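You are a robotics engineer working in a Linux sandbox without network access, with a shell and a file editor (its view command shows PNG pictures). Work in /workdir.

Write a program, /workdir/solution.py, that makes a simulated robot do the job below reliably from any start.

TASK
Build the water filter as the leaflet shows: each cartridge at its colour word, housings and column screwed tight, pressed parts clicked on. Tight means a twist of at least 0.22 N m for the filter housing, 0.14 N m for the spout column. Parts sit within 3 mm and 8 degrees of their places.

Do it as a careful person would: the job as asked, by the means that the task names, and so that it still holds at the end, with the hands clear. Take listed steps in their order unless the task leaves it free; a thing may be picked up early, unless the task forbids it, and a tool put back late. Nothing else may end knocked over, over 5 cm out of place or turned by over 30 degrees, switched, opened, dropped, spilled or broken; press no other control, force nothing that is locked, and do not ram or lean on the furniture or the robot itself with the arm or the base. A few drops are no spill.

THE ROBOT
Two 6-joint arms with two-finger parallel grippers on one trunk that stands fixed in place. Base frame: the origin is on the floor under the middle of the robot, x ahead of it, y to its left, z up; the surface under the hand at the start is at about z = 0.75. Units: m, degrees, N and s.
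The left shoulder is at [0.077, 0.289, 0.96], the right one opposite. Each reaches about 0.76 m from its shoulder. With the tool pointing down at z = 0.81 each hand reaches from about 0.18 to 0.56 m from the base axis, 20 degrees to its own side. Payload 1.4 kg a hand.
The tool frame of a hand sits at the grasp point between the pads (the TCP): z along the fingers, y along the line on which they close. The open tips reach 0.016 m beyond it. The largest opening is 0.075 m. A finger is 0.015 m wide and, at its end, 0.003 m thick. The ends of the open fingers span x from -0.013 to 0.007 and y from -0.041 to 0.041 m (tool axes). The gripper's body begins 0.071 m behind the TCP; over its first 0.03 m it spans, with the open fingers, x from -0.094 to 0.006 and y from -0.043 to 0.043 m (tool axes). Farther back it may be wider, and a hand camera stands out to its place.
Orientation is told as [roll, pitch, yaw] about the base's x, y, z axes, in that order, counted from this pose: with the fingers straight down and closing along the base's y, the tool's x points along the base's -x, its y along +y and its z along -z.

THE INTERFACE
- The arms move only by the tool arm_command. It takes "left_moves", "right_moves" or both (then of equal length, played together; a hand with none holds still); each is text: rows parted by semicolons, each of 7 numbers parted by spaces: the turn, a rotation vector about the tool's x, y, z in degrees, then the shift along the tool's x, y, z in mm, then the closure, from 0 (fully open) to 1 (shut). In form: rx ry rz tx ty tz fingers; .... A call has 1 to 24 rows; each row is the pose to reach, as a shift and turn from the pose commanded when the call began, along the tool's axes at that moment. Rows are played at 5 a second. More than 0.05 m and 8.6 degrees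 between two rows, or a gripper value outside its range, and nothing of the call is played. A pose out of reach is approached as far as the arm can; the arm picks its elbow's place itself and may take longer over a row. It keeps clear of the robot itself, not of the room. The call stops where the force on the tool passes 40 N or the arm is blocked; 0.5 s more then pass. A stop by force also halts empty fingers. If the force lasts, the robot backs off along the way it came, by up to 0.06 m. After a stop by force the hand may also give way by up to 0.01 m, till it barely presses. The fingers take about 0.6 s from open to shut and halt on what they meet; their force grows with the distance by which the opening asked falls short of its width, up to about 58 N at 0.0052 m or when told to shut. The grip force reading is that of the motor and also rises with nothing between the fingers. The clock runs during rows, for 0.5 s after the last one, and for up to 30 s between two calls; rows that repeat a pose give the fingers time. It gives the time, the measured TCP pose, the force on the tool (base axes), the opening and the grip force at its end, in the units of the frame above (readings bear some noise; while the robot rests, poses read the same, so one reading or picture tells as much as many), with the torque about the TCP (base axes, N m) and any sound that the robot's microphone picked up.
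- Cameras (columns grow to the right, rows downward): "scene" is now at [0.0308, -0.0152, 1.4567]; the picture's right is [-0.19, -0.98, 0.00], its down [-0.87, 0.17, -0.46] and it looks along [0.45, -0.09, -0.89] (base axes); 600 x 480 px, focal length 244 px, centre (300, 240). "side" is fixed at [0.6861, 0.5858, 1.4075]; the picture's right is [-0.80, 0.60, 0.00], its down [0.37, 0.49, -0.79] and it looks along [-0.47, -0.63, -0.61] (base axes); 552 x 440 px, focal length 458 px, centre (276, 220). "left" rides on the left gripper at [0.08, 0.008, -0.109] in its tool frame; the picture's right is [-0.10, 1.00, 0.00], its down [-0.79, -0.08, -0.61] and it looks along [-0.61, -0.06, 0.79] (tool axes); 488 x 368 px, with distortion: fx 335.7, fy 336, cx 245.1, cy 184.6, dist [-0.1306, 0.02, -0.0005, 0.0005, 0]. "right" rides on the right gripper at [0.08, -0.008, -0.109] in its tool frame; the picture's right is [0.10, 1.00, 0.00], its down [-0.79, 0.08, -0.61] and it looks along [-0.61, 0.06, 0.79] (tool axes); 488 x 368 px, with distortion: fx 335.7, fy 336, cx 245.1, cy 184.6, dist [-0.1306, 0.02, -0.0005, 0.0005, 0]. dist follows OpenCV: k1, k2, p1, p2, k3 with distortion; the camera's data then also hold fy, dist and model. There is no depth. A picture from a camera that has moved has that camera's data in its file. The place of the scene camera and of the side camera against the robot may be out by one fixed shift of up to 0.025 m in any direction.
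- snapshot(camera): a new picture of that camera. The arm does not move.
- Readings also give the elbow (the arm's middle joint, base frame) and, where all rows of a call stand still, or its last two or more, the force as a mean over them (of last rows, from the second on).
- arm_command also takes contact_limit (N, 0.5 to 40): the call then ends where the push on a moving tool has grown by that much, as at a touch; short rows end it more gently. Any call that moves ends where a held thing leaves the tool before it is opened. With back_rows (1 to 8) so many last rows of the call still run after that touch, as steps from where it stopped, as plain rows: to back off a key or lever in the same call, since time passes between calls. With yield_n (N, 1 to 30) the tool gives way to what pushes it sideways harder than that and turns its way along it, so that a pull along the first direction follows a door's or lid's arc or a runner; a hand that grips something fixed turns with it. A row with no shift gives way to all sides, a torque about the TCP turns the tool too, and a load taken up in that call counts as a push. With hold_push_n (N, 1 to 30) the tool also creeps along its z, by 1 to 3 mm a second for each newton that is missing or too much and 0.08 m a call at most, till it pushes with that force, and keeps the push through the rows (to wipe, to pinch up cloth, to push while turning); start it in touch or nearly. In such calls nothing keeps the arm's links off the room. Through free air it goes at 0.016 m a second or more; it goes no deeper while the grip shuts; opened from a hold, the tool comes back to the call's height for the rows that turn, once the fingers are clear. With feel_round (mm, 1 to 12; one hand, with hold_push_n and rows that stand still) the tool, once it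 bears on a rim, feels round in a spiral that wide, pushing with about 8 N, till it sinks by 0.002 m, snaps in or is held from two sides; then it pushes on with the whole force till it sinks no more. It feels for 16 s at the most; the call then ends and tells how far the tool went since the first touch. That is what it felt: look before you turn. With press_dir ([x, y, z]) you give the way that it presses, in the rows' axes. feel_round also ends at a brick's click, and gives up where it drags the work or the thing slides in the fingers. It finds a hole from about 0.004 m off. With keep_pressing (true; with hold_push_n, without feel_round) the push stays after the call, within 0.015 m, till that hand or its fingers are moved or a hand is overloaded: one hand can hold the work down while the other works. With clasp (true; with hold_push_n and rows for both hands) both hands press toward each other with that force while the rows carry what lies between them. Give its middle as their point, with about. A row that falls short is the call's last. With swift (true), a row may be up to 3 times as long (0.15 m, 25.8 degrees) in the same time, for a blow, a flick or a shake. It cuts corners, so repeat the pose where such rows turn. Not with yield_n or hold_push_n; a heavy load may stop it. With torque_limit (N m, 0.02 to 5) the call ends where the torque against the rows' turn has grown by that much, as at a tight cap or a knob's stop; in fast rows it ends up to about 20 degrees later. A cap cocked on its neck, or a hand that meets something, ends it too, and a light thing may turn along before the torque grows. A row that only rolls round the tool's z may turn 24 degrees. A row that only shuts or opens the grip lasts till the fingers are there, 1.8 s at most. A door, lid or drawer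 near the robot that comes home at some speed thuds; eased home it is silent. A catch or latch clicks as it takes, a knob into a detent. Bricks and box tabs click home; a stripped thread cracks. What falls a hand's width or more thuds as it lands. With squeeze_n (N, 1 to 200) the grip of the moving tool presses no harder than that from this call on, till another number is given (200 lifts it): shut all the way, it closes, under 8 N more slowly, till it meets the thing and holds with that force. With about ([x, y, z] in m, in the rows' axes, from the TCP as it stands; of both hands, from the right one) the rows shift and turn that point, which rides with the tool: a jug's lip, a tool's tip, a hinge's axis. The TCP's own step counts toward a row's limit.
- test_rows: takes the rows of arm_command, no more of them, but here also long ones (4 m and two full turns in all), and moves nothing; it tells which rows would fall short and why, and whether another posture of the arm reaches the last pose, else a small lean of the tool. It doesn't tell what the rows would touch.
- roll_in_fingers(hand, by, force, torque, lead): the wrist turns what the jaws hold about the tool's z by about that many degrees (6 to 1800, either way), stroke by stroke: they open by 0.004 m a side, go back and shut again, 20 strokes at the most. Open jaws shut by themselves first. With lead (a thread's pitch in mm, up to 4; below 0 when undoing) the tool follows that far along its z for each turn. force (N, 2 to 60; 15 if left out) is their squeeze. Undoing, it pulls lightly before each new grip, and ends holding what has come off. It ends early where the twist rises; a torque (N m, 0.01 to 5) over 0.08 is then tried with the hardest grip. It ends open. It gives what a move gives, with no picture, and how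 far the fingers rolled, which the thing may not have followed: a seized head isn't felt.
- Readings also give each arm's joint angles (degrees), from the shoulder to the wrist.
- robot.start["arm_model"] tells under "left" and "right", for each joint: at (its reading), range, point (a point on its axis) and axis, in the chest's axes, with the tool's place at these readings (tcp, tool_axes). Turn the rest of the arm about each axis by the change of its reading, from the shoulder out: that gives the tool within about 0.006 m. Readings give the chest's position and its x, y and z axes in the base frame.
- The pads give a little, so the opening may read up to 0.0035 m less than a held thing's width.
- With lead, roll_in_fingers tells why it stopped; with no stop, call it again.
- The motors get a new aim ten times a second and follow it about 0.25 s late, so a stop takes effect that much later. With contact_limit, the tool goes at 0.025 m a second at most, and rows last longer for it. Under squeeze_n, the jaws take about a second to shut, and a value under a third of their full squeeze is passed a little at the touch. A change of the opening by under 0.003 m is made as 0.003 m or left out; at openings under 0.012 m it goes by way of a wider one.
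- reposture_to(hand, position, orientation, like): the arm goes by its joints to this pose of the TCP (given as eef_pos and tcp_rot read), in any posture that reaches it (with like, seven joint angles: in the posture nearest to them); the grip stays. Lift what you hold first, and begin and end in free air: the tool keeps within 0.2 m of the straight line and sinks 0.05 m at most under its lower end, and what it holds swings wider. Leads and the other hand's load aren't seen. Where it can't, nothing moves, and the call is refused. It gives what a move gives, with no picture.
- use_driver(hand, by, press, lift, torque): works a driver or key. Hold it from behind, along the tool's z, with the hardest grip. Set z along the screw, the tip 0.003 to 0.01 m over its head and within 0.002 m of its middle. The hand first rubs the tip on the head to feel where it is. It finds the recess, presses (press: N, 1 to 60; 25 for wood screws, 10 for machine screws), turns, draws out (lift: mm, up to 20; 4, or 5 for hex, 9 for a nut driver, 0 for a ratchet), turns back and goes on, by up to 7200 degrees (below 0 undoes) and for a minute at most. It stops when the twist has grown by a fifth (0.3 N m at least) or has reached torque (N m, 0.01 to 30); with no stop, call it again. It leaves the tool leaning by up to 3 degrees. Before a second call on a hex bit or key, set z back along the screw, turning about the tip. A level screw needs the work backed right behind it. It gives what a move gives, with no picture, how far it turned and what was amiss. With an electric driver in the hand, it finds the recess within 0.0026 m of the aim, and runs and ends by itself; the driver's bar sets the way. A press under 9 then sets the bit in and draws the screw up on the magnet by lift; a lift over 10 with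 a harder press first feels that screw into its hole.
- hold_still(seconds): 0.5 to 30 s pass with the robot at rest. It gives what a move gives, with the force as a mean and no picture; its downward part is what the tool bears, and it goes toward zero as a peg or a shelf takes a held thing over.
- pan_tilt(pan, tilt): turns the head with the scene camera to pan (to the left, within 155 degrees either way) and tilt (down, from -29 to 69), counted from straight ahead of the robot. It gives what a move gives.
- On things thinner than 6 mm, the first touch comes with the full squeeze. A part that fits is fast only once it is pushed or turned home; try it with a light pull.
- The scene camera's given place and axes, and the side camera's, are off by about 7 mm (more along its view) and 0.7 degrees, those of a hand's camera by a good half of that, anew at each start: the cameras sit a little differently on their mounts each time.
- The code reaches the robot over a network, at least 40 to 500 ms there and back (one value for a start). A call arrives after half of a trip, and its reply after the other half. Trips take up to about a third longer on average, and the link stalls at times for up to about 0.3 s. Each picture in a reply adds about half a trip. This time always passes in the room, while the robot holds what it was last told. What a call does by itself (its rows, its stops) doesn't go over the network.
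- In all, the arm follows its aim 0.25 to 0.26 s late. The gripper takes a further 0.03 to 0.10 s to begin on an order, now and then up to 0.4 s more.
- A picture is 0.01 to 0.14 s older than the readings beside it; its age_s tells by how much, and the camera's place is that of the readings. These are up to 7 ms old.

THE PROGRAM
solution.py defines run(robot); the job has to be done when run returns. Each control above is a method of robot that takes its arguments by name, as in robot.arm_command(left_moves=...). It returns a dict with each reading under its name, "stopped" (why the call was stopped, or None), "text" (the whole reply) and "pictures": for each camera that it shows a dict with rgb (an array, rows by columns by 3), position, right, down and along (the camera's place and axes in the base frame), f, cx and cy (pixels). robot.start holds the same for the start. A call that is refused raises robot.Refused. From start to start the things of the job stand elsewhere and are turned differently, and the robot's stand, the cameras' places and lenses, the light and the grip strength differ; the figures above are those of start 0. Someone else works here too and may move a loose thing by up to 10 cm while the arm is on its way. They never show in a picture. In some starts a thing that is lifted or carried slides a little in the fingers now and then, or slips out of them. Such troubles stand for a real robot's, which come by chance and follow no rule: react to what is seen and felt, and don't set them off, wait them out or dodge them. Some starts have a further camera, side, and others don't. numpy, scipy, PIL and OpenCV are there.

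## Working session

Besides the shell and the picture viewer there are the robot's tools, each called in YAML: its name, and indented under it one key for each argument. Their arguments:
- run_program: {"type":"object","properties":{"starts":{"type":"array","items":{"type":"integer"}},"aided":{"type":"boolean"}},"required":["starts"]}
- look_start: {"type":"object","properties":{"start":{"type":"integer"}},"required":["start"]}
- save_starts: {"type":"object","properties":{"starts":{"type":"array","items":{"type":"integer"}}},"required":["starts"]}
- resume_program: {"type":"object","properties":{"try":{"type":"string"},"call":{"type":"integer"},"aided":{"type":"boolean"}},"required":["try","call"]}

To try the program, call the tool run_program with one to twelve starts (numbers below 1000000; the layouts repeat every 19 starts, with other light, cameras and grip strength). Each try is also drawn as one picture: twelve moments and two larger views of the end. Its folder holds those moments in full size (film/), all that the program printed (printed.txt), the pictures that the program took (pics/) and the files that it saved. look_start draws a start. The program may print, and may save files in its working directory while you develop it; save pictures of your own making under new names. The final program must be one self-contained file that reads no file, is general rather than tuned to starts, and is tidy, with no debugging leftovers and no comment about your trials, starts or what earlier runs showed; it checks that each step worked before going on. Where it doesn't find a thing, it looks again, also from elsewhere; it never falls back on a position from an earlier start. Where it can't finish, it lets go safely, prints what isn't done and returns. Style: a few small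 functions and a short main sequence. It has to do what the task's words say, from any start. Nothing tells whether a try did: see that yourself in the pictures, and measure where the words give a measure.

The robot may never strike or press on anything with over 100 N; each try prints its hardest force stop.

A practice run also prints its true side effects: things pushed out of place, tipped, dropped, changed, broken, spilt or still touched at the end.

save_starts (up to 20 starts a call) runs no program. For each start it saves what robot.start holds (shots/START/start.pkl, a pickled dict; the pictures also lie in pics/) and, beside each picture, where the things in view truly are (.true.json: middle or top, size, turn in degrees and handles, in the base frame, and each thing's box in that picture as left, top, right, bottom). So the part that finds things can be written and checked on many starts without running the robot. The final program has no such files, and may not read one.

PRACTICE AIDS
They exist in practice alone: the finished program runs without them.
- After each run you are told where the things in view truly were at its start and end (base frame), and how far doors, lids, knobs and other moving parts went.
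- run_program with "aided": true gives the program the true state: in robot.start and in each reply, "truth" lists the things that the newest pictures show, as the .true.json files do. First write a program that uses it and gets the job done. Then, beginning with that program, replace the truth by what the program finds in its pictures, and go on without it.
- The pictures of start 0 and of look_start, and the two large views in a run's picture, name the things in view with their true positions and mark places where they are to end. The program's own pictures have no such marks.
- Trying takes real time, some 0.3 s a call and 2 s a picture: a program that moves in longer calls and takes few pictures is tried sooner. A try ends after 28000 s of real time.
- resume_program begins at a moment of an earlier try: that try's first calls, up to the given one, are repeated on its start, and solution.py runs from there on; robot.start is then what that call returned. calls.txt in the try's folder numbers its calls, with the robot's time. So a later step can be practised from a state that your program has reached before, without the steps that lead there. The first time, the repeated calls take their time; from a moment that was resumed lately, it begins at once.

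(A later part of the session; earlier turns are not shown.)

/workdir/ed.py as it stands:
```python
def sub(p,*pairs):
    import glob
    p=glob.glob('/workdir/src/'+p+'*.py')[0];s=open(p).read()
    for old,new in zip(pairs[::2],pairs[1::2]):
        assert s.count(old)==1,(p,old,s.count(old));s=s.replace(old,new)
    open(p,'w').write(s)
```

```bash
cd /workdir
cut -c1-190 runs/023_start45/dev.txt | grep -v "^  found\|^  cal" | head -150
```

```text
  find_base right True [ 0.5 -0.2] True
  find_base left True [ 0.5 -0.1] True
MARK 80 t=145 step 0 seal cpu 40
  plan seal [ 618. -346.  759.] 0.2 right direct p20 y25 p20 y8 level -1
    #83 fit seal  q 0.65 seen 0.99 [10.4  7.6 -0.4] [-0.1  0.6  1.7] z 760.4
  plan seal [ 618. -346.  760.] 0.7 right direct p22 y-5 p34 y8 level -1
    #85 fit seal  q 0.62 seen 0.97 [-1.  0. -0.] [ 0.5 -1.8  1.6] z 762.0
   at grasp [ 0.1  0.1 -0.2 -1.3  0.1 -2.4]
   width 2.9 of 4.3
    #91 fit seal held q 0.73 seen 0.89 [-0.  -2.5  0.1] [-1.2  0.4 -2. ] z 815.7
    base True [ 0.1 -0.4 -0.4]
    release [-0.3  0.1  0.  -0.3  0.1 13.8]
    base True [-0.  -0.   0.6]
    seal flat 0.57 hang 0.97 195
    pinch right p20 y16
    at [ 0.2 -0.1 -0.   0.2 -0.2 -1.2]
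    width 8.3
    base True [-0.   0.4 -0.2]
    seal flat 0.96 hang 0.55 315
MARK 102 t=214 step 0 housing cpu 42
  plan housing [576.  70. 754.] 2.7 right direct p48 y21 p48 y23 level 69
    #104 fit housing  q 0.53 seen 0.60 [ 0. -0. -0.] [ 3.1 -0.5 -0.5] z 753.2
    #107 fit housing  q 0.26 seen 0.15 [0.1 0.  0. ] [-0.7 -1.   0. ] z 753.7
   at grasp [ 0.3 -0.2  0.  -1.2  0.3 -0.6]
   width 53.2 of 53.0
    #111 fit housing held q 0.27 seen 0.13 [ 0.8  0.1 -0. ] [-0.7  1.1  0.1] z 805.4
    #111 fit housing held q 0.33 seen 0.27 [0.2 3.4 0. ] [ 4.6  4.9 -0. ] z 805.3
    base True [-0.   0.3  0. ]
    #113 fit housing held q 0.30 seen 0.27 [ 0.1 -0.   0. ] [ 0.  0. -0.] z 802.6
    base True [ 0.1 -0.4  0.9]
     peck tries 1 miss [0.1 0.3] depth 0.6
    thread height 8.9 lift 19.0
     peck tries 1 miss [-0.5 -0.6] depth 0.2
    thread height 9.2 lift 15.1
     peck tries 1 miss [-0.9  0.3] depth 0.6
    thread height 9.0 lift 13.5
     peck tries 4 miss [0.1 0.5] depth 1.1
    thread height 8.6 lift 14.0
     peck tries 2 miss [ 0.2 -0.4] depth 0.3
    thread height 9.2 lift 15.6
     peck tries 4 miss [-0.6  0.1] depth 0.4
    thread height 9.4 lift 8.8
     peck tries 1 miss [-0.2 -0.1] depth 0.6
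    thread height 9.1 lift 16.0
  MISHAP the housing did not go in
    #175 fit housing held q 0.28 seen 0.28 [ 1.   1.1 -0. ] [-1.  -0.3 -0.6] z 803.3
    base False [-0.  0.  0.]
    base True [-0.  -0.4 -0.8]
    #179 fit housing held q 0.32 seen 0.30 [ 0.1  0.8 -0. ] [-0.7 -0.1 -0.2] z 807.7
    base False [0. 0. 0.]
     peck tries 3 miss [1.1 0. ] depth 1.6
    thread height 7.7 lift 18.0
     peck tries 2 miss [ 0.9 -0.6] depth -0.5
    thread height 10.4 lift 15.5
     peck tries 1 miss [0.2 0.3] depth -0.5
    thread height 10.0 lift 17.4
     peck tries 1 miss [ 0.2 -0.6] depth -0.1
    thread height 10.0 lift 14.9
     peck tries 2 miss [-0.5 -0. ] depth -0.9
    thread height 10.3 lift 19.1
     peck tries 2 miss [1.  0.2] depth -0.7
    thread height 10.4 lift 17.9
     peck tries 1 miss [0.1 0.1] depth -0.7
    thread height 10.4 lift 17.5
  MISHAP the housing did not go in
    #237 fit housing held q 0.23 seen 0.28 [0.8 0.2 0. ] [-0.7  0.7  0. ] z 799.0
   put down [-0.3 -1.2  0.   5.  -1.7  2.4]
  plan housing [509. -53. 780.] 0.4 right direct p27 y29 p27 y23 level 69
    #245 fit housing  q 0.59 seen 0.60 [ 0. -0.  0.] [-3.6 -8.  -1.6] z 778.4
    #248 fit housing  q 0.33 seen 0.56 [0.2 0.  0. ] [ 1.4  2.3 -0.7] z 779.3
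   at grasp [-0.   0.1 -0.1 -0.3 -1.  -0.5]
   width 53.1 of 53.0
    #253 fit housing held q 0.42 seen 0.53 [0.2 0.3 0.1] [-0.6  1.1 -0.6] z 804.7
    base True [-0.1  1.1 -0.1]
     peck tries 2 miss [ 0.6 -0.2] depth 1.1
    thread height 8.7 lift 0.7
  strokes right p34 y68 120 level 118
    base True [-0.2  0.5  0.6]
    #266 fit housing  q 0.46 seen 0.60 [-0. -0.  0.] [ 0.5  0.  -1.6] z 791.4
    stroke False 0..119 turned 164 False [-0.17, 0.18, 0.04] [ 1.5 -0.5  1.2] 
    stroke False 0..119 turned 283 False [-0.06, 0.06, 0.01] [ 1.2 -0.8  1. ] 
    stroke False 0..120 turned 403 False [-0.09, 0.02, 0.0] [ 1.3  0.  -0.7] 
    stroke False 0..119 turned 523 False [-0.12, 0.04, 0.1] [ 0.8 -1.1  0.1] 
    stroke False 0..119 turned 642 False [0.02, -0.15, 0.05] [ 1.6  0.7 -1.4] 
    stroke False 0..119 turned 761 False [-0.05, 0.15, 0.08] [ 1.4 -0.4  0.8] 
    stroke False 0..119 turned 881 False [-0.12, 0.17, 0.04] [ 0.4 -0.2 -0.5] 
    stroke False 0..119 turned 1000 False [0.03, 0.05, 0.04] [ 1.8  0.9 -1.5] 
    stroke False 0..102 turned 1102 True [0.14, -0.1, -0.03] [ 0.5 -0.3 -1.5] 
    stroke True 45..46 turned 1103 True [-0.03, -0.06, -0.01] [-0.7  0.7 -1.6] 
      static 0 0.1 [-0.05, -0.05, 0.07] [-1.6, -0.4, 0.0] 
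      static 1 0.1 [0.0, -0.03, 0.13] [-1.4, -0.9, -0.3] 
      static 2 0.5 [-0.11, -0.04, 0.24] [1.4, -0.9, 0.1] 
      static 3 1.4 [0.03, -0.01, 0.3] [1.6, -0.7, 0.4] 
      static 4 1.8 [-0.09, -0.03, 0.37] [3.3, -0.6, -0.4] 
      static 6 3.4 [-0.05, 0.03, 0.44] [3.3, 0.3, -0.2] 
      static 8 4.7 [0.02, -0.04, 0.59] [0.7, -1.1, 0.7] 
    base True [-0.  -1.   0.1]
    #308 fit housing  q 0.48 seen 0.59 [ 0.2 -0.6  0. ] [ 0.3 -0.  -0.9] z 783.1
MARK 308 t=580 step 0 column cpu 47
  plan column [ 504. -413.  754.] 1.6 right direct p34 y-14 p34 y-1 level 34
    #310 fit column  q 0.56 seen 0.82 [-0.1 -0.  -0. ] [ 0.3 -1.5 -0.6] z 753.1
    #313 fit column  q 0.48 seen 1.00 [-0.1  0.1 -0. ] [ 1.7  0.3 -2.1] z 751.6
   at grasp [ 0.2 -0.1  0.2  0.1 -1.2 -2.6]
   width 28.8 of 30.0
    #317 fit column held q 0.38 seen 0.82 [0.6 1.5 0. ] [ 0.6  1.  -0.2] z 802.1
    base True [-0.  -0.3 -0.9]
     peck tries 3 miss [-0.9  0.8] depth 2.2
     peck tries 2 miss [ 0.9 -0.1] depth 7.3
    thread height 3.3 lift 1.8
  strokes right p27 y54 130 level 42
    base True [-0.2  0.9 -0.5]
    #335 fit column  q 0.48 seen 0.84 [-0.1 -0.1  0. ] [ 0.4 -0.1 -1.5] z 784.5
    stroke False 0..130 turned 175 False [0.0, 0.03, 0.0] [-0.6  0.5 -1.3] 
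    stroke False 0..130 turned 304 False [-0.01, 0.11, 0.03] [-0.1  0.5 -0.2] 
    stroke False 0..130 turned 434 False [0.01, 0.0, 0.08] [-0.   1.2 -0.1] 
    stroke False 0..130 turned 564 False [0.06, -0.04, 0.0] [-0.8  0.2  0.8] 
    stroke False 0..129 turned 693 False [-0.05, 0.08, 0.0] [0.  0.8 0.3] 
    stroke False 0..130 turned 823 False [0.02, -0.17, 0.06] [ 0.   0.7 -1. ] 
    stroke False 0..130 turned 953 False [0.09, -0.19, 0.06] [ 0.3  1.3 -1.4] 
    stroke False 0..128 turned 1081 True [0.06, -0.02, -0.14] [1.1 0.8 1.1] 
    stroke True 50..51 turned 1082 True [0.07, 0.0, -0.08] [-2.5  3.5 -4.1] 
      static 0 0.1 [0.04, -0.02, -0.07] [0.0, 0.4, -2.1] 
      static 1 0.2 [0.03, -0.08, 0.14] [-0.2, -1.3, -3.7] 
      static 2 0.6 [-0.05, 0.0, 0.16] [0.2, -0.3, -3.5] 
      static 3 1.4 [0.02, 0.05, 0.18] [-0.4, 0.2, -3.0] 
      static 4 2.3 [0.05, 0.14, 0.16] [2.0, -0.7, -5.8] 
      static 6 4.1 [0.01, 0.11, 0.21] [1.7, 0.1, -6.1] 
      static 8 5.8 [0.02, -0.12, 0.2] [-2.8, -2.3, -0.4] 
    base True [ 0.  -0.2  0.5]
    #374 fit column  q 0.45 seen 0.95 [-0.   0.5  0. ] [ 0.1  0.1 -0.2] z 779.8
MARK 374 t=714 step 0 knob cpu 49
  plan knob [ 406. -470.  754.] 1.3 right direct p41 y-26 p41 y7 level 5
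    #376 fit knob  q 0.00 seen 1.00 [ 0.  0. -0.] [ -4.9 -16.7   0.2] z 753.9
  NOT THERE
  plan knob [ 395. -543.  754.] 1.3 right direct p41 y-36 p41 y7 level 5
    #389 fit knob  q 0.54 seen 1.00 [-0.  0. -0.] [ 0.5 -1.4  0. ] z 753.7
    #392 fit knob  q 0.32 seen 1.00 [0.1 0.1 0. ] [-0.2  1.5  0.3] z 754.0
   at grasp [ 0.1  0.   0.  -1.  -1.6  0.7]
   width 24.6 of 26.0
    #396 fit knob held q 0.26 seen 0.68 [-0.7 -0.2  0. ] [-0.8 -0.1  0.5] z 799.7
    base False [-0.  0.  0.]
    base True [ 0.1 -0.9 -0.6]
    #400 fit knob held q 0.28 seen 0.68 [-0.3  0.2  0. ] [-0.1 -0.3  0. ] z 802.1
    base True [-0.1  0.7 -0.4]
     peck tries 1 miss [ 0.  -0.1] depth -2.0
     peck tries 2 miss [-0.1  0.1] depth -2.1
     peck tries 1 miss [-0.3 -0.1] depth 4.4
    push 3 1.4  [2.1, 0.1, 0.8] [0.02, 0.03, 0.02]
    push 8 -0.3  [0.4, -0.1, 8.9] [0.01, 0.04, -0.03]
    push 13 -2.4  [-1.0, 1.1, 13.9] [0.0, 0.01, -0.04]
```

View /workdir/runs/023_start45/film.png

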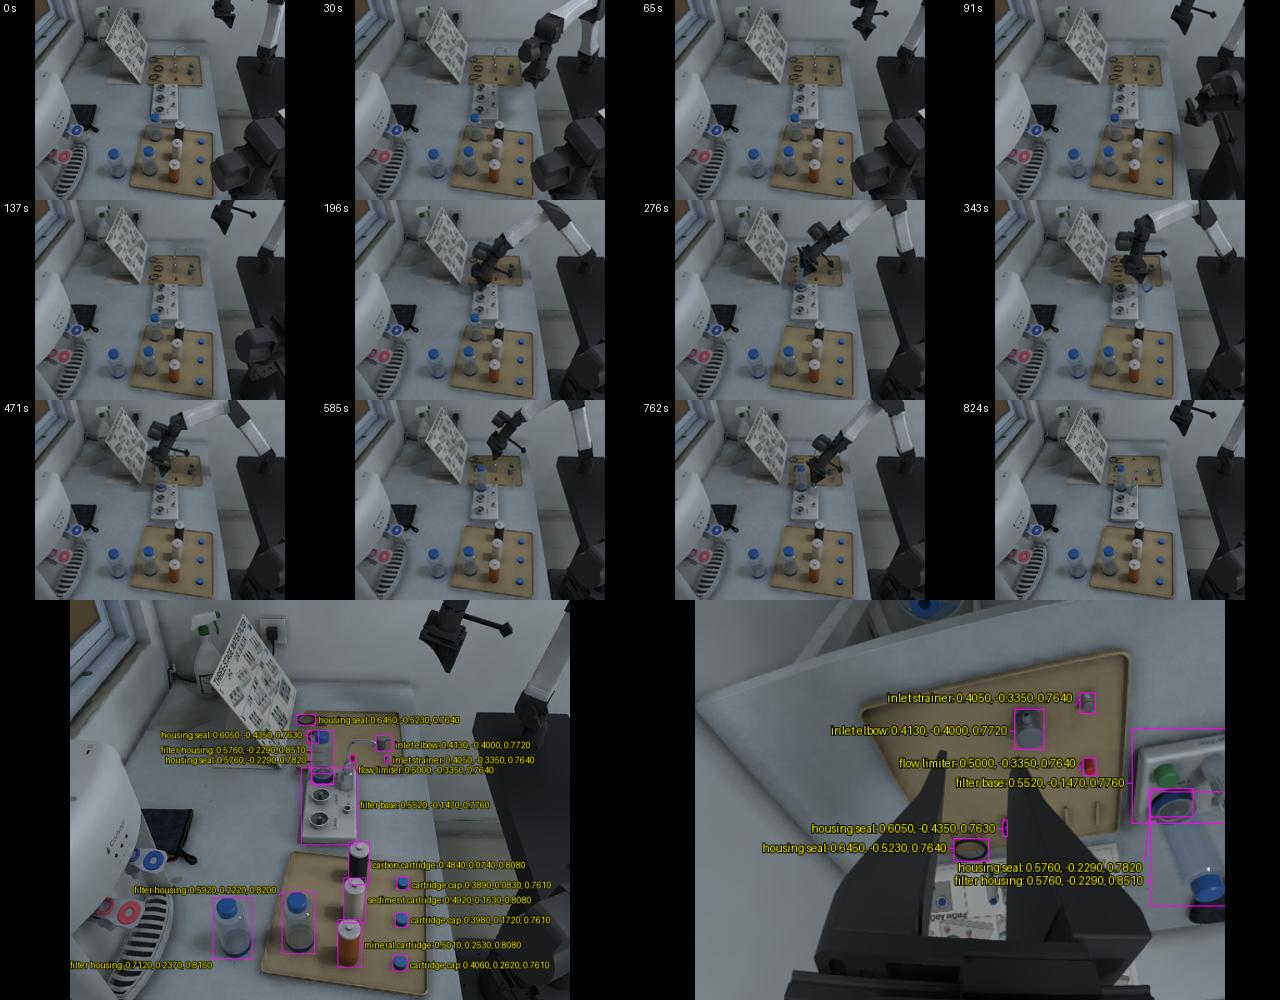

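```bash
cd /workdir; cut -c1-170 runs/023_start45/dev.txt | grep -v "^  found\|^  cal" | tail -n +151; echo ======; cut -c1-170 runs/023_start38/dev.txt | grep -v "^  found\|^  cal\|stroke False" | head -150
```

```text
   #413 778s   {'heard': 'snap'}
    push 18 -5.0 snap [-1.0, -0.7, 18.9] [0.07, 0.07, -0.07]
    eased [ 0.1 -0.4 -0.2  0.4 -0.5  0.3]
    base True [-0.1 -0.8  0.5]
    #418 fit knob  q 0.56 seen 1.00 [-0.2  0.1  0. ] [ 0.4 -0.9  0.8] z 780.8
MARK 418 t=784 step 0 spout cpu 52
  plan spout [ 507. -536.  754.] 0.2 right direct p20 y0 p20 y1 level 46
    #420 fit spout  q 0.43 seen 0.84 [ 0.1  0.  -0.7] [ 2.7 -4.2 -0.9] z 752.8
    #423 fit spout  q 0.44 seen 0.97 [0.1 0.1 0.9] [-1.7  0.7  0.2] z 753.9
   at grasp [-0.4  0.8  0.3  3.4  2.   4.6]
   width 7.7 of 8.4
    #428 fit spout held q 0.55 seen 0.65 [-0.4  3.6 -0.5] [2.8 0.5 0.7] z 866.7
    base True [0.2 0.3 0.4]
    #428 fit column  q 0.43 seen 0.60 [ 0.   0.1 -0. ] [-1.9 -0.1 -0. ] z 780.0
     peck tries 1 miss [-0.6  0.3] depth 0.5
     peck tries 1 miss [-1.  -0.1] depth 5.4
    push 3 -0.8  [1.3, -0.1, 2.8] [0.01, -0.04, 0.03]
    push 8 -2.2  [2.5, 0.6, 11.5] [-0.05, 0.01, 0.02]
   #436 813s   {'heard': 'snap'}
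    push 13 -4.3 snap [2.9, 0.1, 15.1] [-0.02, 0.16, 0.0]
    eased [ 0.   0.2 -0.3 -1.2  0.5 -1.5]
    base True [-0.   0.1 -0.1]
    #441 fit spout  q 0.43 seen 0.90 [-0.3 -1.  -0.6] [-0.5  0.  -1.3] z 838.7
END 443 t=824 cpu 53
======
  find_base right False [ 0.4 -0.1] True
  find_base right True [ 0.4 -0.1] True
   #8 32s   {'right hand out of reach, approached as far as the arm can': "row 4 (row 4: the arm would meet the robot's body; short by 0.012 m and 2.0 degrees)"}
  find_base left True [ 0.3 -0.1] False
MARK 80 t=179 step 0 seal cpu 60
  plan seal [ 387. -266.  759.] 0.0 right direct p20 y6 p20 y24 level -1
    #83 fit seal  q 0.65 seen 0.93 [ 0.4  7.7 -0.6] [ 2.   1.1 -0.1] z 758.6
  plan seal [ 390. -264.  759.] 0.0 right direct p28 y6 p20 y24 level -1
    #85 fit seal  q 0.60 seen 0.97 [0.5 0.6 0. ] [-0.4 -0.2  0.6] z 759.2
   at grasp [-0.3  0.2  0.1  1.5  0.8 -0.1]
   width 3.6 of 4.3
    #91 fit seal held q 0.61 seen 0.74 [-1.8 -1.7 -0.2] [-2.3 -2.1  0.7] z 811.5
    base True [0.2 0.3 0.2]
    release [-0.2 -0.7 -0.   1.6 -0.2 17.3]
    base True [-0.2  0.6  1. ]
    seal flat 0.44 hang 0.95 225
    pinch right p20 y47
    at [ 0.1  0.1 -0.1  0.6  0.7 -0.9]
    width 9.7
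    base True [ 0.  -1.  -0.4]
    seal flat 0.42 hang 0.96 195
    pinch right p20 y17
    at [ 0.1  0.1  0.   1.9  0.2 -1.1]
    width 3.7
    base True [-0.1  0.2  0.2]
    seal flat 0.92 hang 0.56 315
MARK 108 t=266 step 0 housing cpu 62
  plan housing [390. 124. 754.] 0.4 right direct p27 y52 p27 y39 level 69
    #110 fit housing  q 0.53 seen 0.60 [ 0.  -0.1  0. ] [ 0.1  0.9 -0.7] z 753.0
    #113 fit housing  q 0.26 seen 0.60 [0.2 0.  0. ] [ 1.6  1.8 -0.2] z 753.5
   at grasp [ 0.  -0.   0.1  0.8  0.8 -1.8]
   width 52.4 of 53.0
    #117 fit housing held q 0.41 seen 0.62 [ 0.7 -0.4  0. ] [-0.5  1.4 -0.9] z 804.1
    base True [ 0.   0.5 -0.3]
     peck tries 1 miss [-0.4  0.9] depth 0.7
    thread height 8.7 lift -0.7
  strokes right p10 y93 140 level 118
    base True [-0.2 -0.  -0.7]
    #128 fit housing  q 0.51 seen 0.81 [-0.1 -0.1 -0. ] [ 0.8 -0.1 -1.3] z 791.7
    stroke True 55..58 turned 1109 True [0.08, 0.12, 0.04] [-2.3  1.8 -1.1] 
      static 0 0.1 [-0.03, 0.07, 0.05] [0.7, 0.1, -0.6] 
      static 1 0.2 [-0.04, 0.05, 0.13] [2.2, 0.8, -0.8] 
      static 2 0.4 [-0.02, 0.03, 0.25] [0.9, -0.6, -2.9] 
      static 3 0.6 [0.04, 0.08, 0.32] [0.2, -1.4, -2.9] 
      static 4 1.3 [0.12, 0.12, 0.41] [0.3, -1.3, -2.9] 
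      static 6 2.5 [0.18, 0.1, 0.52] [0.4, -2.1, -3.5] 
      static 8 3.8 [0.2, 0.17, 0.67] [0.3, -0.8, -2.8] 
    base True [-0.2  0.2  0.2]
    #167 fit housing  q 0.43 seen 0.88 [-0.1  0.   0. ] [-0.1  0.1 -1. ] z 783.0
MARK 167 t=408 step 0 column cpu 64
  plan column [ 310. -320.  754.] 2.2 right direct p34 y-34 p34 y20 level 34
    #170 fit column  q 0.62 seen 0.85 [-0.2 -0.1  0. ] [ 1.  -0.1 -0.4] z 753.3
    #173 fit column  q 0.49 seen 1.00 [-0.1  0.   0. ] [ 1.8 -1.9 -1.8] z 751.9
   at grasp [0.2 0.2 0.2 0.5 0.8 0.2]
   width 29.1 of 30.0
    #179 fit column held q 0.24 seen 0.82 [-0.9 -0.1 -0. ] [ 1.1 -0.  -0.4] z 800.2
    base True [-0.1  0.2 -0.1]
     peck tries 2 miss [-0.4 -0.3] depth 2.0
     peck tries 1 miss [ 0.9 -0.2] depth 6.0
    thread height 3.5 lift 0.3
  strokes left p34 y20 140 level 42
    base True [ 0.1 -0.3 -0.5]
    #196 fit column  q 0.43 seen 0.82 [ 0.1  0.1 -0. ] [-0.3  0.1 -0.9] z 785.1
    stroke True 45..46 turned 1071 True [0.14, -0.06, -0.11] [ 1.  -1.   1.6] 
      static 0 0.1 [0.06, -0.08, -0.13] [-0.1, 2.0, 1.0] 
      static 1 0.2 [0.09, -0.1, 0.16] [-0.8, -1.6, 0.0] 
      static 2 0.8 [0.14, -0.06, 0.2] [0.1, -3.4, 0.1] 
      static 3 1.3 [0.06, -0.06, 0.21] [-0.1, -3.8, 0.3] 
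      static 4 2.1 [0.08, -0.07, 0.26] [-0.7, -1.9, 0.1] 
      static 6 4.2 [0.1, -0.06, 0.31] [0.4, -2.9, 0.4] 
      static 8 6.3 [-0.03, -0.07, 0.22] [-0.9, -0.9, 1.2] 
    base True [0.2 0.2 1.1]
    #235 fit column  q 0.51 seen 0.84 [0.7 0.2 0. ] [-0.   0.2 -0.4] z 779.6
MARK 235 t=565 step 0 knob cpu 68
  plan knob [ 225. -416.  754.] 6.5 right direct p41 y-95 p41 y40 level 8
    #240 fit knob  q 0.20 seen 0.88 [-0.  -0.1  0. ] [-0.7  1.7  1.8] z 755.5
    #243 fit knob  q 0.09 seen 0.19 [ 0. -0.  0.] [-0.3 -2.1  1.1] z 754.8
   at grasp [ 0.1 -0.2 -0.5 -1.  -1.9 -0.2]
   width 24.8 of 26.0
    #248 fit knob held q 0.27 seen 0.69 [ 0.2 -0.1 -0. ] [-0.7 -0.3 -0.4] z 799.5
    base True [-0.2 -0.6 -1.8]
     peck tries 1 miss [ 0.  -0.4] depth 6.0
    push 3 0.9  [1.8, 0.4, 1.0] [0.0, -0.03, -0.03]
   #252 606s   {'right hand out of reach, approached as far as the arm can': "row 1 (row 1: the arm would meet the robot's body; short by 0.025 m and 5.0 degrees)"}
    push 8 0.5  [-0.9, -1.2, 5.8] [0.0, -0.02, 0.0]
   #253 607s   {'right hand out of reach, approached as far as the arm can': "row 1 (row 1: the arm would meet the robot's body; short by 0.04 m and 7.0 degrees)"}
    push 13 0.6  [-0.1, -0.3, 6.0] [0.03, 0.03, 0.02]
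   #254 608s   {'right hand out of reach, approached as far as the arm can': "row 1 (row 1: the arm would meet the robot's body; short by 0.035 m and 7.0 degrees)"}
    push 18 0.6  [0.7, 0.1, 4.3] [-0.02, 0.0, -0.03]
   #255 609s   {'right hand out of reach, approached as far as the arm can': "row 1 (row 1: the arm would meet the robot's body; short by 0.032 m and 6.0 degrees)"}
    push 22 0.6  [-0.2, -0.6, 5.3] [0.03, 0.02, -0.03]
   #256 610s   {'right hand out of reach, approached as far as the arm can': "row 1 (row 1: the arm would meet the robot's body; short by 0.037 m and 7.0 degrees)"}
    push 26 0.6  [-1.4, -0.2, 4.9] [-0.01, 0.03, -0.01]
   #257 611s   {'right hand out of reach, approached as far as the arm can': "row 1 (row 1: the arm would meet the robot's body; short by 0.034 m and 7.0 degrees)"}
    push 30 0.6  [-0.5, 0.4, 4.2] [-0.03, 0.0, -0.03]
    eased [-0.3  0.2 -0.4 -0.6 -1.1  0.8]
  MISHAP the knob did not click
    #265 fit knob held q 0.27 seen 0.71 [-0.  0. -0.] [-0.3 -0.1  0.1] z 800.4
    base True [-0.1  0.7  0.7]
     peck tries 4 miss [ 0.6 -0.4] depth -1.6
     peck tries 2 miss [ 0.1 -0.6] depth -1.5
     peck tries 1 miss [ 0.1 -0.5] depth 4.0
     peck tries 1 miss [0.7 0.1] depth -1.6
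     peck tries 1 miss [-0.1 -0.3] depth -1.6
     peck tries 1 miss [-0.6 -0.1] depth -1.5
     peck tries 1 miss [ 0.1 -0.5] depth 2.9
  MISHAP the knob did not go in
    #293 fit knob held q 0.27 seen 0.68 [-0.1  0.3  0. ] [-0.6 -0.9  0.8] z 803.6
   put down [-0.3 -1.2  0.   4.8 -1.8  0.1]
  plan knob [308.   8. 780.] 5.6 right direct p48 y51 p48 y55 level 8
    #301 fit knob  q 0.48 seen 1.00 [0.1 0.  0. ] [1.3 1.6 0.3] z 780.3
    #304 fit knob  q 0.10 seen 1.00 [-0.  0. -0.] [-1.8  0.7  2.1] z 782.1
   at grasp [ 0.1  0.1 -0.  -0.6  0.4  0.2]
   width 24.4 of 26.0
    #308 fit knob held q 0.24 seen 0.67 [ 0.5 -0.1 -0. ] [-1.  -0.9 -1.2] z 800.7
    base False [ 0.  0. -0.]
    base True [ 0.  -1.  -0.3]
    #312 fit knob held q 0.24 seen 0.64 [ 0.1 -0.1  0. ] [-0.2 -0.4  0.1] z 802.5
    base True [ 0.1  0.6 -0.4]
     peck tries 2 miss [ 0.6 -0.8] depth -1.9
     peck tries 5 miss [ 0.3 -0.7] depth -1.9
     peck tries 1 miss [ 0.1 -0.8] depth 4.7
    push 3 3.0  [2.9, 0.9, 0.5] [0.08, 0.03, -0.02]
    push 8 0.3  [0.9, 0.9, 6.4] [0.08, -0.1, 0.03]
   #328 741s   {'right hand out of reach, approached as far as the arm can': "row 1 (row 1: the arm would meet the robot's body; short by 0.016 m and 3.0 degrees)"}
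    push 13 -0.7  [-0.8, -0.7, 12.0] [0.11, -0.08, 0.02]
   #329 742s   {'right hand out of reach, approached as far as the arm can': "row 1 (row 1: the arm would meet the robot's body; short by 0.032 m and 7.0 degrees)"}
    push 18 -0.4  [-0.7, -1.1, 10.9] [0.06, -0.06, 0.0]
   #330 743s   {'right hand out of reach, approached as far as the arm can': "row 1 (row 1: the arm would meet the robot's body; short by 0.029 m and 6.0 degrees)"}
    push 22 -0.4  [-0.6, -0.5, 10.5] [0.09, -0.03, -0.02]
   #331 744s   {'right hand out of reach, approached as far as the arm can': "row 1 (row 1: the arm would meet the robot's body; short by 0.034 m and 7.0 degrees)"}
    push 26 -0.4  [-0.3, -0.6, 10.9] [0.09, -0.05, 0.01]
   #332 745s   {'right hand out of reach, approached as far as the arm can': "row 1 (row 1: the arm would meet the robot's body; short by 0.033 m and 7.0 degrees)"}
    push 30 -0.4  [-0.4, -0.3, 10.1] [0.1, -0.08, 0.01]
    eased [-0.2 -0.  -0.5 -1.4 -0.3 -0.4]
  MISHAP the knob did not click
    #340 fit knob held q 0.26 seen 0.64 [-0.  -0.1  0. ] [-0.  -0.2  0.1] z 794.9
    base False [-0.  0.  0.]
    base True [-0.8  0.2 -1.1]
    #344 fit knob held q 0.27 seen 0.64 [-0.1 -0.  -0. ] [ 0.1  0.1 -0. ] z 800.4
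    base False [ 0.  0. -0.]
     peck tries 3 miss [-0.7 -0.4] depth -1.9
     peck tries 2 miss [-0.8  0.2] depth -1.8
     peck tries 1 miss [ 0.  -0.5] depth -0.7
     peck tries 3 miss [-0.7 -0.5] depth -1.2
     peck tries 4 miss [ 0.3 -0.5] depth -1.4
     peck tries 1 miss [-0.3  0.7] depth -0.3
     peck tries 1 miss [-0.   0.1] depth 3.2
  MISHAP the knob did not go in
    #376 fit knob held q 0.12 seen 0.64 [-0.1  0.6  0. ] [-1.2 -1.6  2.7] z 803.8
```

View /workdir/runs/023_start38/film.png

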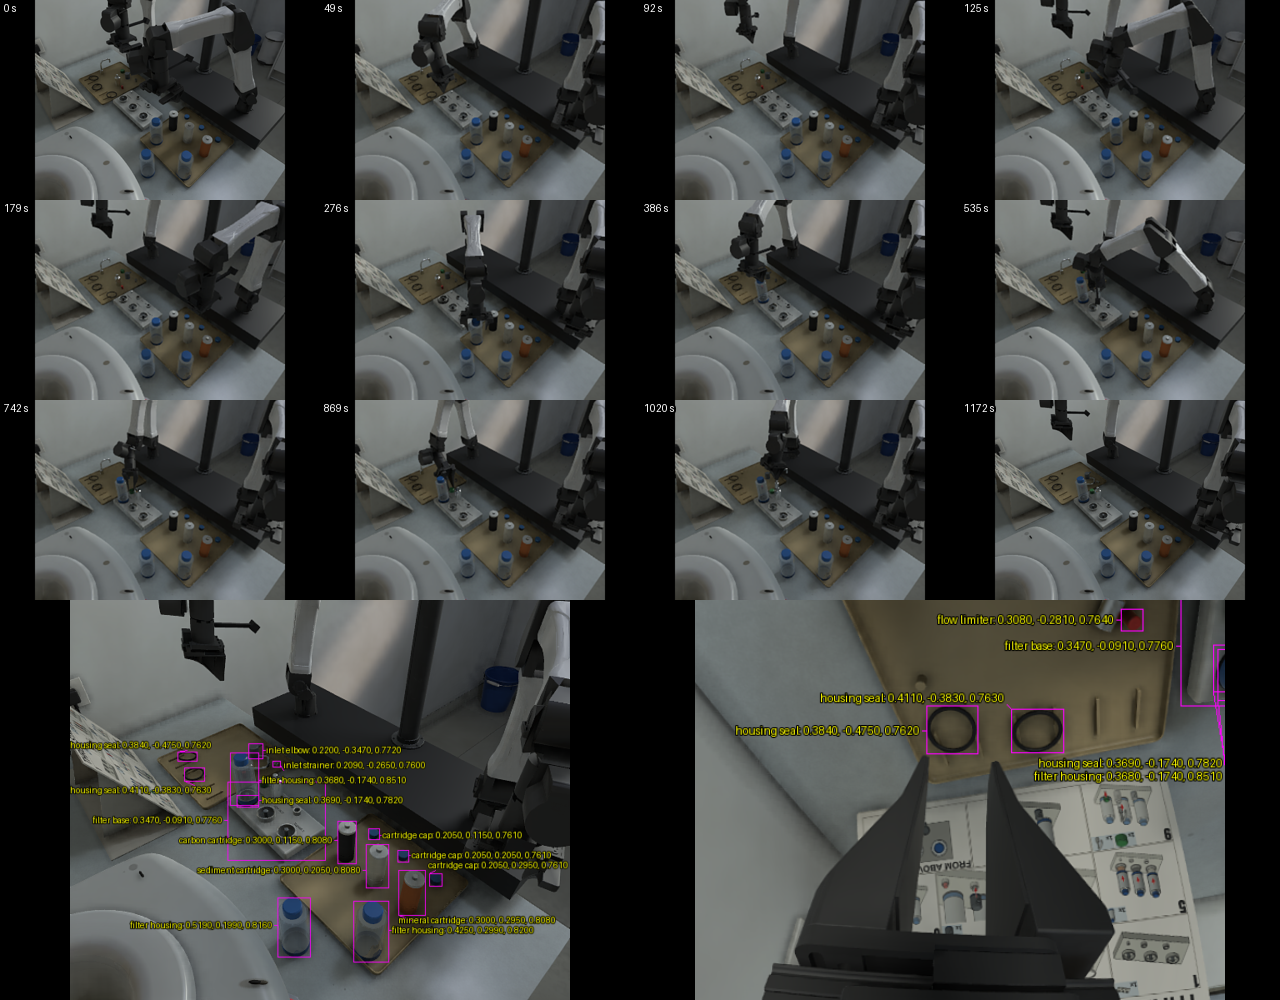

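```bash
cd /workdir; cut -c1-150 runs/023_start38/dev.txt | grep -v "^  found\|^  cal\|stroke False" | tail -n +151 | grep -v "peck\|base " | head -90
```

```text
    #376 fit knob held q 0.53 seen 0.68 [-1.3 12.8 -0.2] [-2.2 -3.2  0.6] z 801.8
   put down [-0.2 -1.  -0.1  2.2 -1.1 -1.6]
  plan knob [305.   7. 780.] 7.2 right direct p55 y51 p55 y85 level 5
    #384 fit knob  q 0.38 seen 1.00 [-0.   0.1  0. ] [1.5 2.9 0.4] z 780.4
    #387 fit knob  q 0.17 seen 1.00 [ 0.1 -0.   0. ] [ 0.6 -1.9  1.8] z 781.8
   at grasp [ 0.1  0.2 -0.1  2.  -0.2 -1.9]
   width 24.4 of 26.0
    #392 fit knob held q 0.27 seen 0.58 [-0.  -0.1 -0. ] [-0.3 -1.9 -1.2] z 801.1
  MISHAP the knob did not go in
    #420 fit knob held q 0.34 seen 0.58 [-0.1  0.3 -0. ] [ 0.1 -0.9  0.2] z 804.5
    push 3 0.7  [1.1, -1.2, 4.3] [0.08, -0.01, 0.0]
    push 8 -0.6  [0.6, -1.9, 9.7] [0.1, 0.03, 0.01]
    push 13 -1.1  [-0.8, -1.7, 15.9] [0.17, -0.05, 0.05]
   #447 955s   {'heard': 'snap'}
    push 18 -2.8 snap [-0.1, -4.7, 21.9] [0.29, -0.05, -0.01]
    eased [ 0.  -0.3 -0.3  0.6 -1.1 -0.3]
    #452 fit knob  q 0.47 seen 1.00 [-0.  -0.3  0. ] [-0.1 -0.3  0.7] z 780.7
MARK 452 t=961 step 0 spout cpu 78
  plan spout [ 330. -485.  754.] 0.5 right direct p20 y0 p20 y1 level 46
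    #455 fit spout  q 0.37 seen 0.92 [0.1 0.  0.4] [ 0.9  2.2 -0.9] z 752.8
    #458 fit spout  q 0.40 seen 0.97 [-0.  -0.   0.7] [-1.4  1.   1.8] z 755.5
   at grasp [ 0.4  0.   0.4 -0.2 -0.7  2.7]
   width 7.6 of 8.4
    #463 fit spout held q 0.42 seen 0.68 [-0.8 -1.5 -0. ] [-1.2  0.6 -0.7] z 861.3
    #463 fit column  q 0.46 seen 0.48 [0.2 0.  0. ] [-0.2 -0.1  0.1] z 780.1
    push 3 -1.6  [0.3, 0.6, 5.9] [0.01, 0.05, -0.01]
    push 8 -2.7  [-0.6, -0.3, 12.5] [-0.02, 0.01, -0.03]
    push 13 -2.9  [-0.3, 0.3, 18.0] [-0.01, 0.04, 0.03]
    push 18 -3.9  [-0.5, -0.1, 22.1] [0.0, 0.03, 0.0]
    push 22 -7.5  [1.2, 0.2, 25.7] [0.02, 0.06, 0.01]
    push 26 -8.1  [-0.3, -0.4, 31.7] [0.03, 0.05, -0.02]
    push 30 -8.4  [-0.4, 0.2, 35.9] [0.01, 0.05, -0.03]
    eased [ 0.   0.  -0.1  0.4  0.5 -1.9]
  MISHAP the spout did not click
    #479 fit spout held q 0.46 seen 0.67 [-0.3 -2.  -0.2] [-1.4  0.4 -0.3] z 864.1
    #479 fit column  q 0.43 seen 0.58 [ 0.1  0.  -0. ] [-0.3  0.1 -0.1] z 779.9
    push 3 -2.0  [2.4, 0.0, 4.7] [0.02, 0.1, 0.03]
    push 8 -2.3  [0.7, -0.3, 12.1] [0.05, 0.21, 0.02]
    push 13 -2.7  [1.1, 0.8, 15.4] [0.12, 0.21, 0.04]
    push 18 -4.0  [0.0, -0.3, 19.6] [0.07, 0.17, 0.03]
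    push 22 -7.8  [2.1, -0.1, 23.2] [0.13, 0.16, 0.02]
    push 26 -8.3  [0.1, -0.1, 28.9] [0.11, 0.19, 0.01]
    push 30 -8.7  [0.5, -0.6, 32.7] [0.07, 0.11, 0.01]
    eased [-0.4  0.4  0.  -1.8 -1.1 -2.2]
  MISHAP the spout did not click
    #517 fit spout held q 0.40 seen 0.68 [1.3 1.3 1.5] [ 1.6 -0.9 -0.7] z 771.2
   put down [-0.  -0.2 -0.3  0.2  0.4  0.7]
  plan spout [ 312. -322.  752.] 1.3 right direct p0 y0 p0 y1 level 46
    #525 fit spout  q 0.27 seen 0.90 [0.  0.1 1.5] [-8.8 16.4  0.2] z 753.9
  plan spout [ 303. -306.  754.] 1.3 right direct p0 y2 p0 y1 level 46
    #527 fit spout  q 0.32 seen 0.90 [-0.1  0.   0.6] [-11.7  12.3  -0.5] z 753.2
  plan spout [ 292. -293.  753.] 1.3 right direct p0 y2 p0 y1 level 46
    #529 fit spout  q 0.35 seen 0.92 [ 0.1  0.1 -0.2] [-0.   2.1 -0.2] z 753.5
    #532 fit spout  q 0.17 seen 1.00 [-0.1  0.2 -1.8] [ 0.4 -0.7  0.4] z 754.1
   at grasp [ 0.1  0.2 -0.3  1.4 -0.   1.5]
   width 0.0 of 8.4
  MISHAP the fingers missed the spout
  plan spout [ 292. -291.  753.] 6.2 right direct p10 y2 p10 y1 level 46
    #542 fit spout  q 0.29 seen 0.89 [ 0.   0.1 -4.3] [-7.5 -0.6 -0.9] z 752.8
    #545 fit spout  q 0.22 seen 0.98 [ 0.2 -0.  -3. ] [-0.1 -1.1 -1.6] z 752.1
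   at grasp [-0.4  0.4 -2.9  1.   1.3 -0.4]
   width 0.0 of 8.4
  MISHAP the fingers missed the spout
  plan spout [ 284. -293.  752.] 7.1 right direct p0 y-5 p0 y1 level 46
    #555 fit spout  q 0.38 seen 0.98 [-0.  -0.  -4.2] [ 2.9  0.8 -0.6] z 753.1
    #558 fit spout  q 0.34 seen 1.00 [-0.1  0.  -0.4] [-0.  -0.1 -0.8] z 752.9
   at grasp [ 0.1  0.3 -0.3  0.7  0.  -0.1]
   width 0.0 of 8.4
  MISHAP the fingers missed the spout
  plan spout [ 287. -292.  753.] 9.7 right direct p27 y-10 p27 y1 level 46
    #568 fit spout  q 0.23 seen 0.75 [ 0.  -0.  -0.5] [ 1.   0.4 -0. ] z 753.7
    #571 fit spout  q 0.20 seen 0.96 [-0.   0.  -0.1] [1.4 1.  0.3] z 754.0
   at grasp [ 0.4  0.4 -0.1  1.4 -0.6 -0.1]
   width 0.0 of 8.4
  MISHAP the fingers missed the spout
END 581 t=1172 cpu 82
```

```bash
cd /workdir; cut -c1-150 runs/023_start42/dev.txt | head -100; echo =====;  cut -c1-150 runs/023_start47/dev.txt | head -40
```

```text
  find_base right True [ 0.4 -0. ] True
  cal 1 True [ 0.1  0.2 -0.2  2.1 -1.6 -0.9]
  cal 2 True [ 0.1 -0.1 -0.1 -0.7  0.  -1.3]
  cal 3 True [ 0.3 -0.1  0.3 -0.5  0.4  0.8]
  cal 4 True [ 0.  -0.1 -0.1  0.8  0.6  0.3]
  cal 5 True [ 0.   0.2 -0.1 -0.  -0.5  0.2]
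  find_base left True [ 0.4 -0. ] True
  cal 1 True [-0.2  0.1  0.3 -0.2 -0.8  0.6]
  cal 2 True [-0.1 -0.1  0.2 -0.1 -0.5 -0.5]
  cal 3 True [-0.7  0.  -0.2 -0.2  0.2 -0.3]
  cal 4 True [0.  0.  0.2 0.6 0.9 0.5]
  cal 5 True [-0.   0.1  0.2 -0.6  0.1  0.1]
  found housing 0.49 [621. 344. 754.] 0
  found housing 0.46 [501. 256. 754.] 0
  found housing 0.41 [501. 166. 754.] 0
  found orange cartridge 0.40 [399. 346. 754.] 0
  found black cartridge 0.41 [399. 166. 754.] 0
  found white cartridge 0.41 [390. 293. 754.] 0
  found cap 0.52 [306. 256. 754.] 0
  found cap 0.51 [306. 350. 754.] 0
  found cap 0.46 [306. 166. 754.] 0
  found knob 0.53 [ 312. -370.  754.] 0
  found limiter 0.44 [ 402. -236.  754.] 0
  found seal 0.47 [ 510. -428.  759.] 0
  found seal 0.43 [ 510. -334.  759.] 0
  found seal 0.42 [ 510. -245.  759.] 0
  found column 0.48 [ 444. -316.  754.] 0
  found elbow 0.58 [ 321. -302.  754.] 180
  found strainer 0.49 [ 306. -236.  754.] 0
  found spout 0.41 [ 418. -440.  754.] 180
MARK 80 t=162 step 0 seal cpu 41
  plan seal [ 510. -245.  759.] 0.0 right direct p20 y7 p20 y23 level -1
    #83 fit seal  q 0.72 seen 0.94 [-0.4 -0.4  0.1] [-3.3  1.4  2.7] z 761.4
   at grasp [ 0.2  0.1  0.1  0.6 -0.6  0.1]
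   width 5.1 of 4.3
    #89 fit seal held q 0.74 seen 0.75 [ 3.3 -2.8 -0.1] [-1.5  0.8 -0.5] z 815.7
    base True [ 0.1 -0.  -0.3]
    release [ 0.3 -0.4 -0.   0.3 -0.2 22.8]
    base True [-0.   0.2  0.3]
    seal flat 0.17 hang 0.59 90
    pinch right p10 y90
    at [-0.   0.1 -0.   0.2  0.3 -1.4]
    width 8.4
    base True [-0.1  0.5  0.7]
    seal flat 0.49 hang 0.90 180
    pinch right p20 y0
    at [-0.2 -0.  -0.2  0.6  0.3 -0.5]
    width 9.7
    base True [ 0.1 -0.   0.1]
    seal flat 0.81 hang 0.95 180
    pinch right p20 y0
    at [-0.   0.2 -0.1  0.9  0.3 -0.6]
    width 10.0
    base True [ 0.  -0.2 -0.1]
    seal flat 0.80 hang 0.95 180
    pinch right p20 y0
    at [ 0.  -0.1 -0.1  1.2 -0.2 -1.5]
    width 8.9
    base True [-0.  -0.  -0.3]
    seal flat 0.74 hang 0.95 180
    pinch right p20 y0
    at [ 0.3  0.2 -0.1  1.4  0.1 -1.3]
    width 8.1
  MISHAP the seal did not lie down round its collar
  MISSING seal 0.08 [ 517.8 -287.1  758.7]
  plan seal [ 510. -334.  759.] 0.0 right direct p20 y-4 p20 y23 level -1
    #140 fit seal  q 0.11 seen 0.56 [-2.9 -5.3  0.1] [-9.6 -2.9  0.1] z 758.8
  NOT THERE
  found seal 0.52 [ 515. -378.  759.] 0
  found seal 0.30 [ 512. -288.  759.] 0
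  plan seal [ 512. -288.  759.] 0.0 right direct p20 y2 p20 y23 level -1
    #153 fit seal  q 0.24 seen 0.99 [-10.3  -4.   -0.4] [ 7.  -0.4 -0.1] z 758.6
  plan seal [ 519. -288.  759.] 0.0 right direct p24 y1 p20 y23 level -1
    #155 fit seal  q 0.23 seen 0.58 [14.1 -2.3 -0.2] [-11.5 -12.4   0.3] z 758.9
  plan seal [ 508. -301.  759.] 0.2 right direct p17 y16 p20 y23 level -1
    #157 fit seal  q 0.06 seen 0.71 [ 1.4  2.  -0. ] [ -6.4 -11.2  -1.5] z 757.3
  NOT THERE
  found seal 0.40 [ 497. -323.  759.] 0
  plan seal [ 497. -323.  759.] 0.2 right direct p10 y-3 p10 y23 level -1
    #170 fit seal  q 0.56 seen 0.58 [ 3.7 -7.4  0.2] [4.2 5.  1.7] z 760.4
  plan seal [ 501. -318.  760.] 0.2 right direct p17 y-2 p10 y23 level -1
    #172 fit seal  q 0.42 seen 0.46 [-0.5  6.5 -0.2] [3.3 0.7 2. ] z 762.4
  plan seal [ 505. -318.  762.] 0.0 right direct p21 y-2 p20 y23 level -1
    #174 fit seal  q 0.40 seen 0.43 [ 6.7 -8.  -0.7] [-4.   1.9  0.5] z 762.9
  plan seal [ 501. -316.  763.] 0.2 right direct p16 y-17 p10 y23 level -1
    #176 fit seal  q 0.40 seen 0.61 [-1.9  6.5  0.4] [-1.1 -2.8  1.4] z 764.3
  plan seal [ 499. -319.  764.] 0.1 right direct p20 y-17 p20 y23 level -1
    #178 fit seal  q 0.26 seen 0.42 [14.5  3.8  0.3] [ -2.6 -11.4  -0.4] z 763.9
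  plan seal [ 497. -330.  764.] 0.2 right direct p17 y-19 p20 y23 level -1
    #180 fit seal  q 0.49 seen 0.67 [-5.7 -6.2 -0. ] [-0.8 10.6  2.1] z 766.1
  MISHAP the seal could not be fetched
  plan seal [ 496. -319.  766.] 0.3 right direct p12 y-17 p10 y23 level -1
    #186 fit seal  q 0.74 seen 0.65 [-7.9 -1.3  0.2] [-4.1  3.   3.8] z 769.8
  plan seal [ 492. -316.  770.] 0.2 right direct p13 y-17 p10 y23 level -1
    #188 fit seal  q 0.54 seen 0.56 [ 2.4  0.4 -0.2] [-1.4  0.   2. ] z 771.8
   at grasp [ 0.2 -0.   0.1 -0.2 -0.7 -0.4]
   width 4.3 of 4.3
    #194 fit seal held q 0.69 seen 0.76 [-1.4  0.5 -0.2] [-0.9  0.7  0.2] z 812.1
    base True [ 0.1 -0.  -0.9]
    release [-0.2 -0.1  0.2 -0.1 -2.1 19.5]
=====
  find_base right True [ 0.5 -0.1] True
  cal 1 True [ 0.3  0.   0.3  0.1 -1.8  1. ]
  cal 2 True [-0.6 -0.  -0.   1.4 -1.5  1.2]
  cal 3 True [ 0.4 -0.1  0.1 -0.8  0.2  0.9]
  cal 3 True [ 0.1  0.  -0.1  0.3 -0.1  0.5]
  cal 4 True [-0.1  0.4  0.1  0.8  0.6  0.4]
  cal 5 True [ 0.   0.2  0.1  1.1 -1.   0.6]
  find_base left False [0.5 0. ] True
  find_base left True [ 0.5 -0.1] True
  cal 0 True [-0.   0.  -0.  -0.5 -0.4 -0.1]
  cal 0 True [-0.   0.  -0.1  0.1  0.2  0.1]
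  cal 0 True [ 0.1  0.1 -0.   1.2  0.1 -0.1]
  cal 0 True [-0.   0.  -0.  -0.7  0.5  0.5]
  cal 0 True [ 0.   0.1 -0.   1.  -0.1 -0.2]
  cal 0 True [-0.  -0.  -0.1  0.4  0.6  0.3]
  cal 0 True [-0.1 -0.   0.  -0.3  0.8  0.4]
  cal 0 True [-0.  -0.  -0.  -0.4  0.  -0.2]
  cal 0 True [-0.   0.1 -0.1  0.2  0.2  0. ]
  cal 0 True [ 0.   0.  -0.   0.7 -0.2 -0.3]
  cal 0 True [-0.   0.  -0.  -0.4  0.7  0.4]
  cal 0 True [ 0.1  0.1 -0.   1.1  0.1 -0.4]
  cal 0 True [ 0.   0.  -0.   0.1  0.6  0.2]
  cal 0 True [-0.1 -0.  -0.1 -0.3  0.9  0.3]
  MISHAP the base was not seen well enough
  find_base right True [ 0.5 -0.1] True
  cal 1 True [ 0.1  0.1 -0.1  0.3 -0.6  0.7]
  cal 2 True [-0.  -0.1 -0.1  0.1 -0.3  0.1]
  cal 3 True [ 0.1  0.1  0.  -0.3  0.2  0.7]
  cal 3 True [-0.  -0.  -0.2  0.4  0.1  0.7]
  cal 4 True [-0.1 -0.1 -0.2  0.2 -0.7  0. ]
  cal 5 True [-0.   0.2 -0.   1.  -0.9  0.9]
  find_base left False [ 0.5 -0. ] True
  find_base left False [ 0.5 -0. ] True
  find_base left False [ 0.5 -0. ] True
  find_base left False [ 0.5 -0. ] True
  find_base left False [ 0.5 -0. ] True
  find_base left False [ 0.5 -0. ] True
  find_base left False [ 0.5 -0. ] True
  find_base left False [ 0.5 -0. ] True
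  find_base left False [ 0.5 -0. ] True
```

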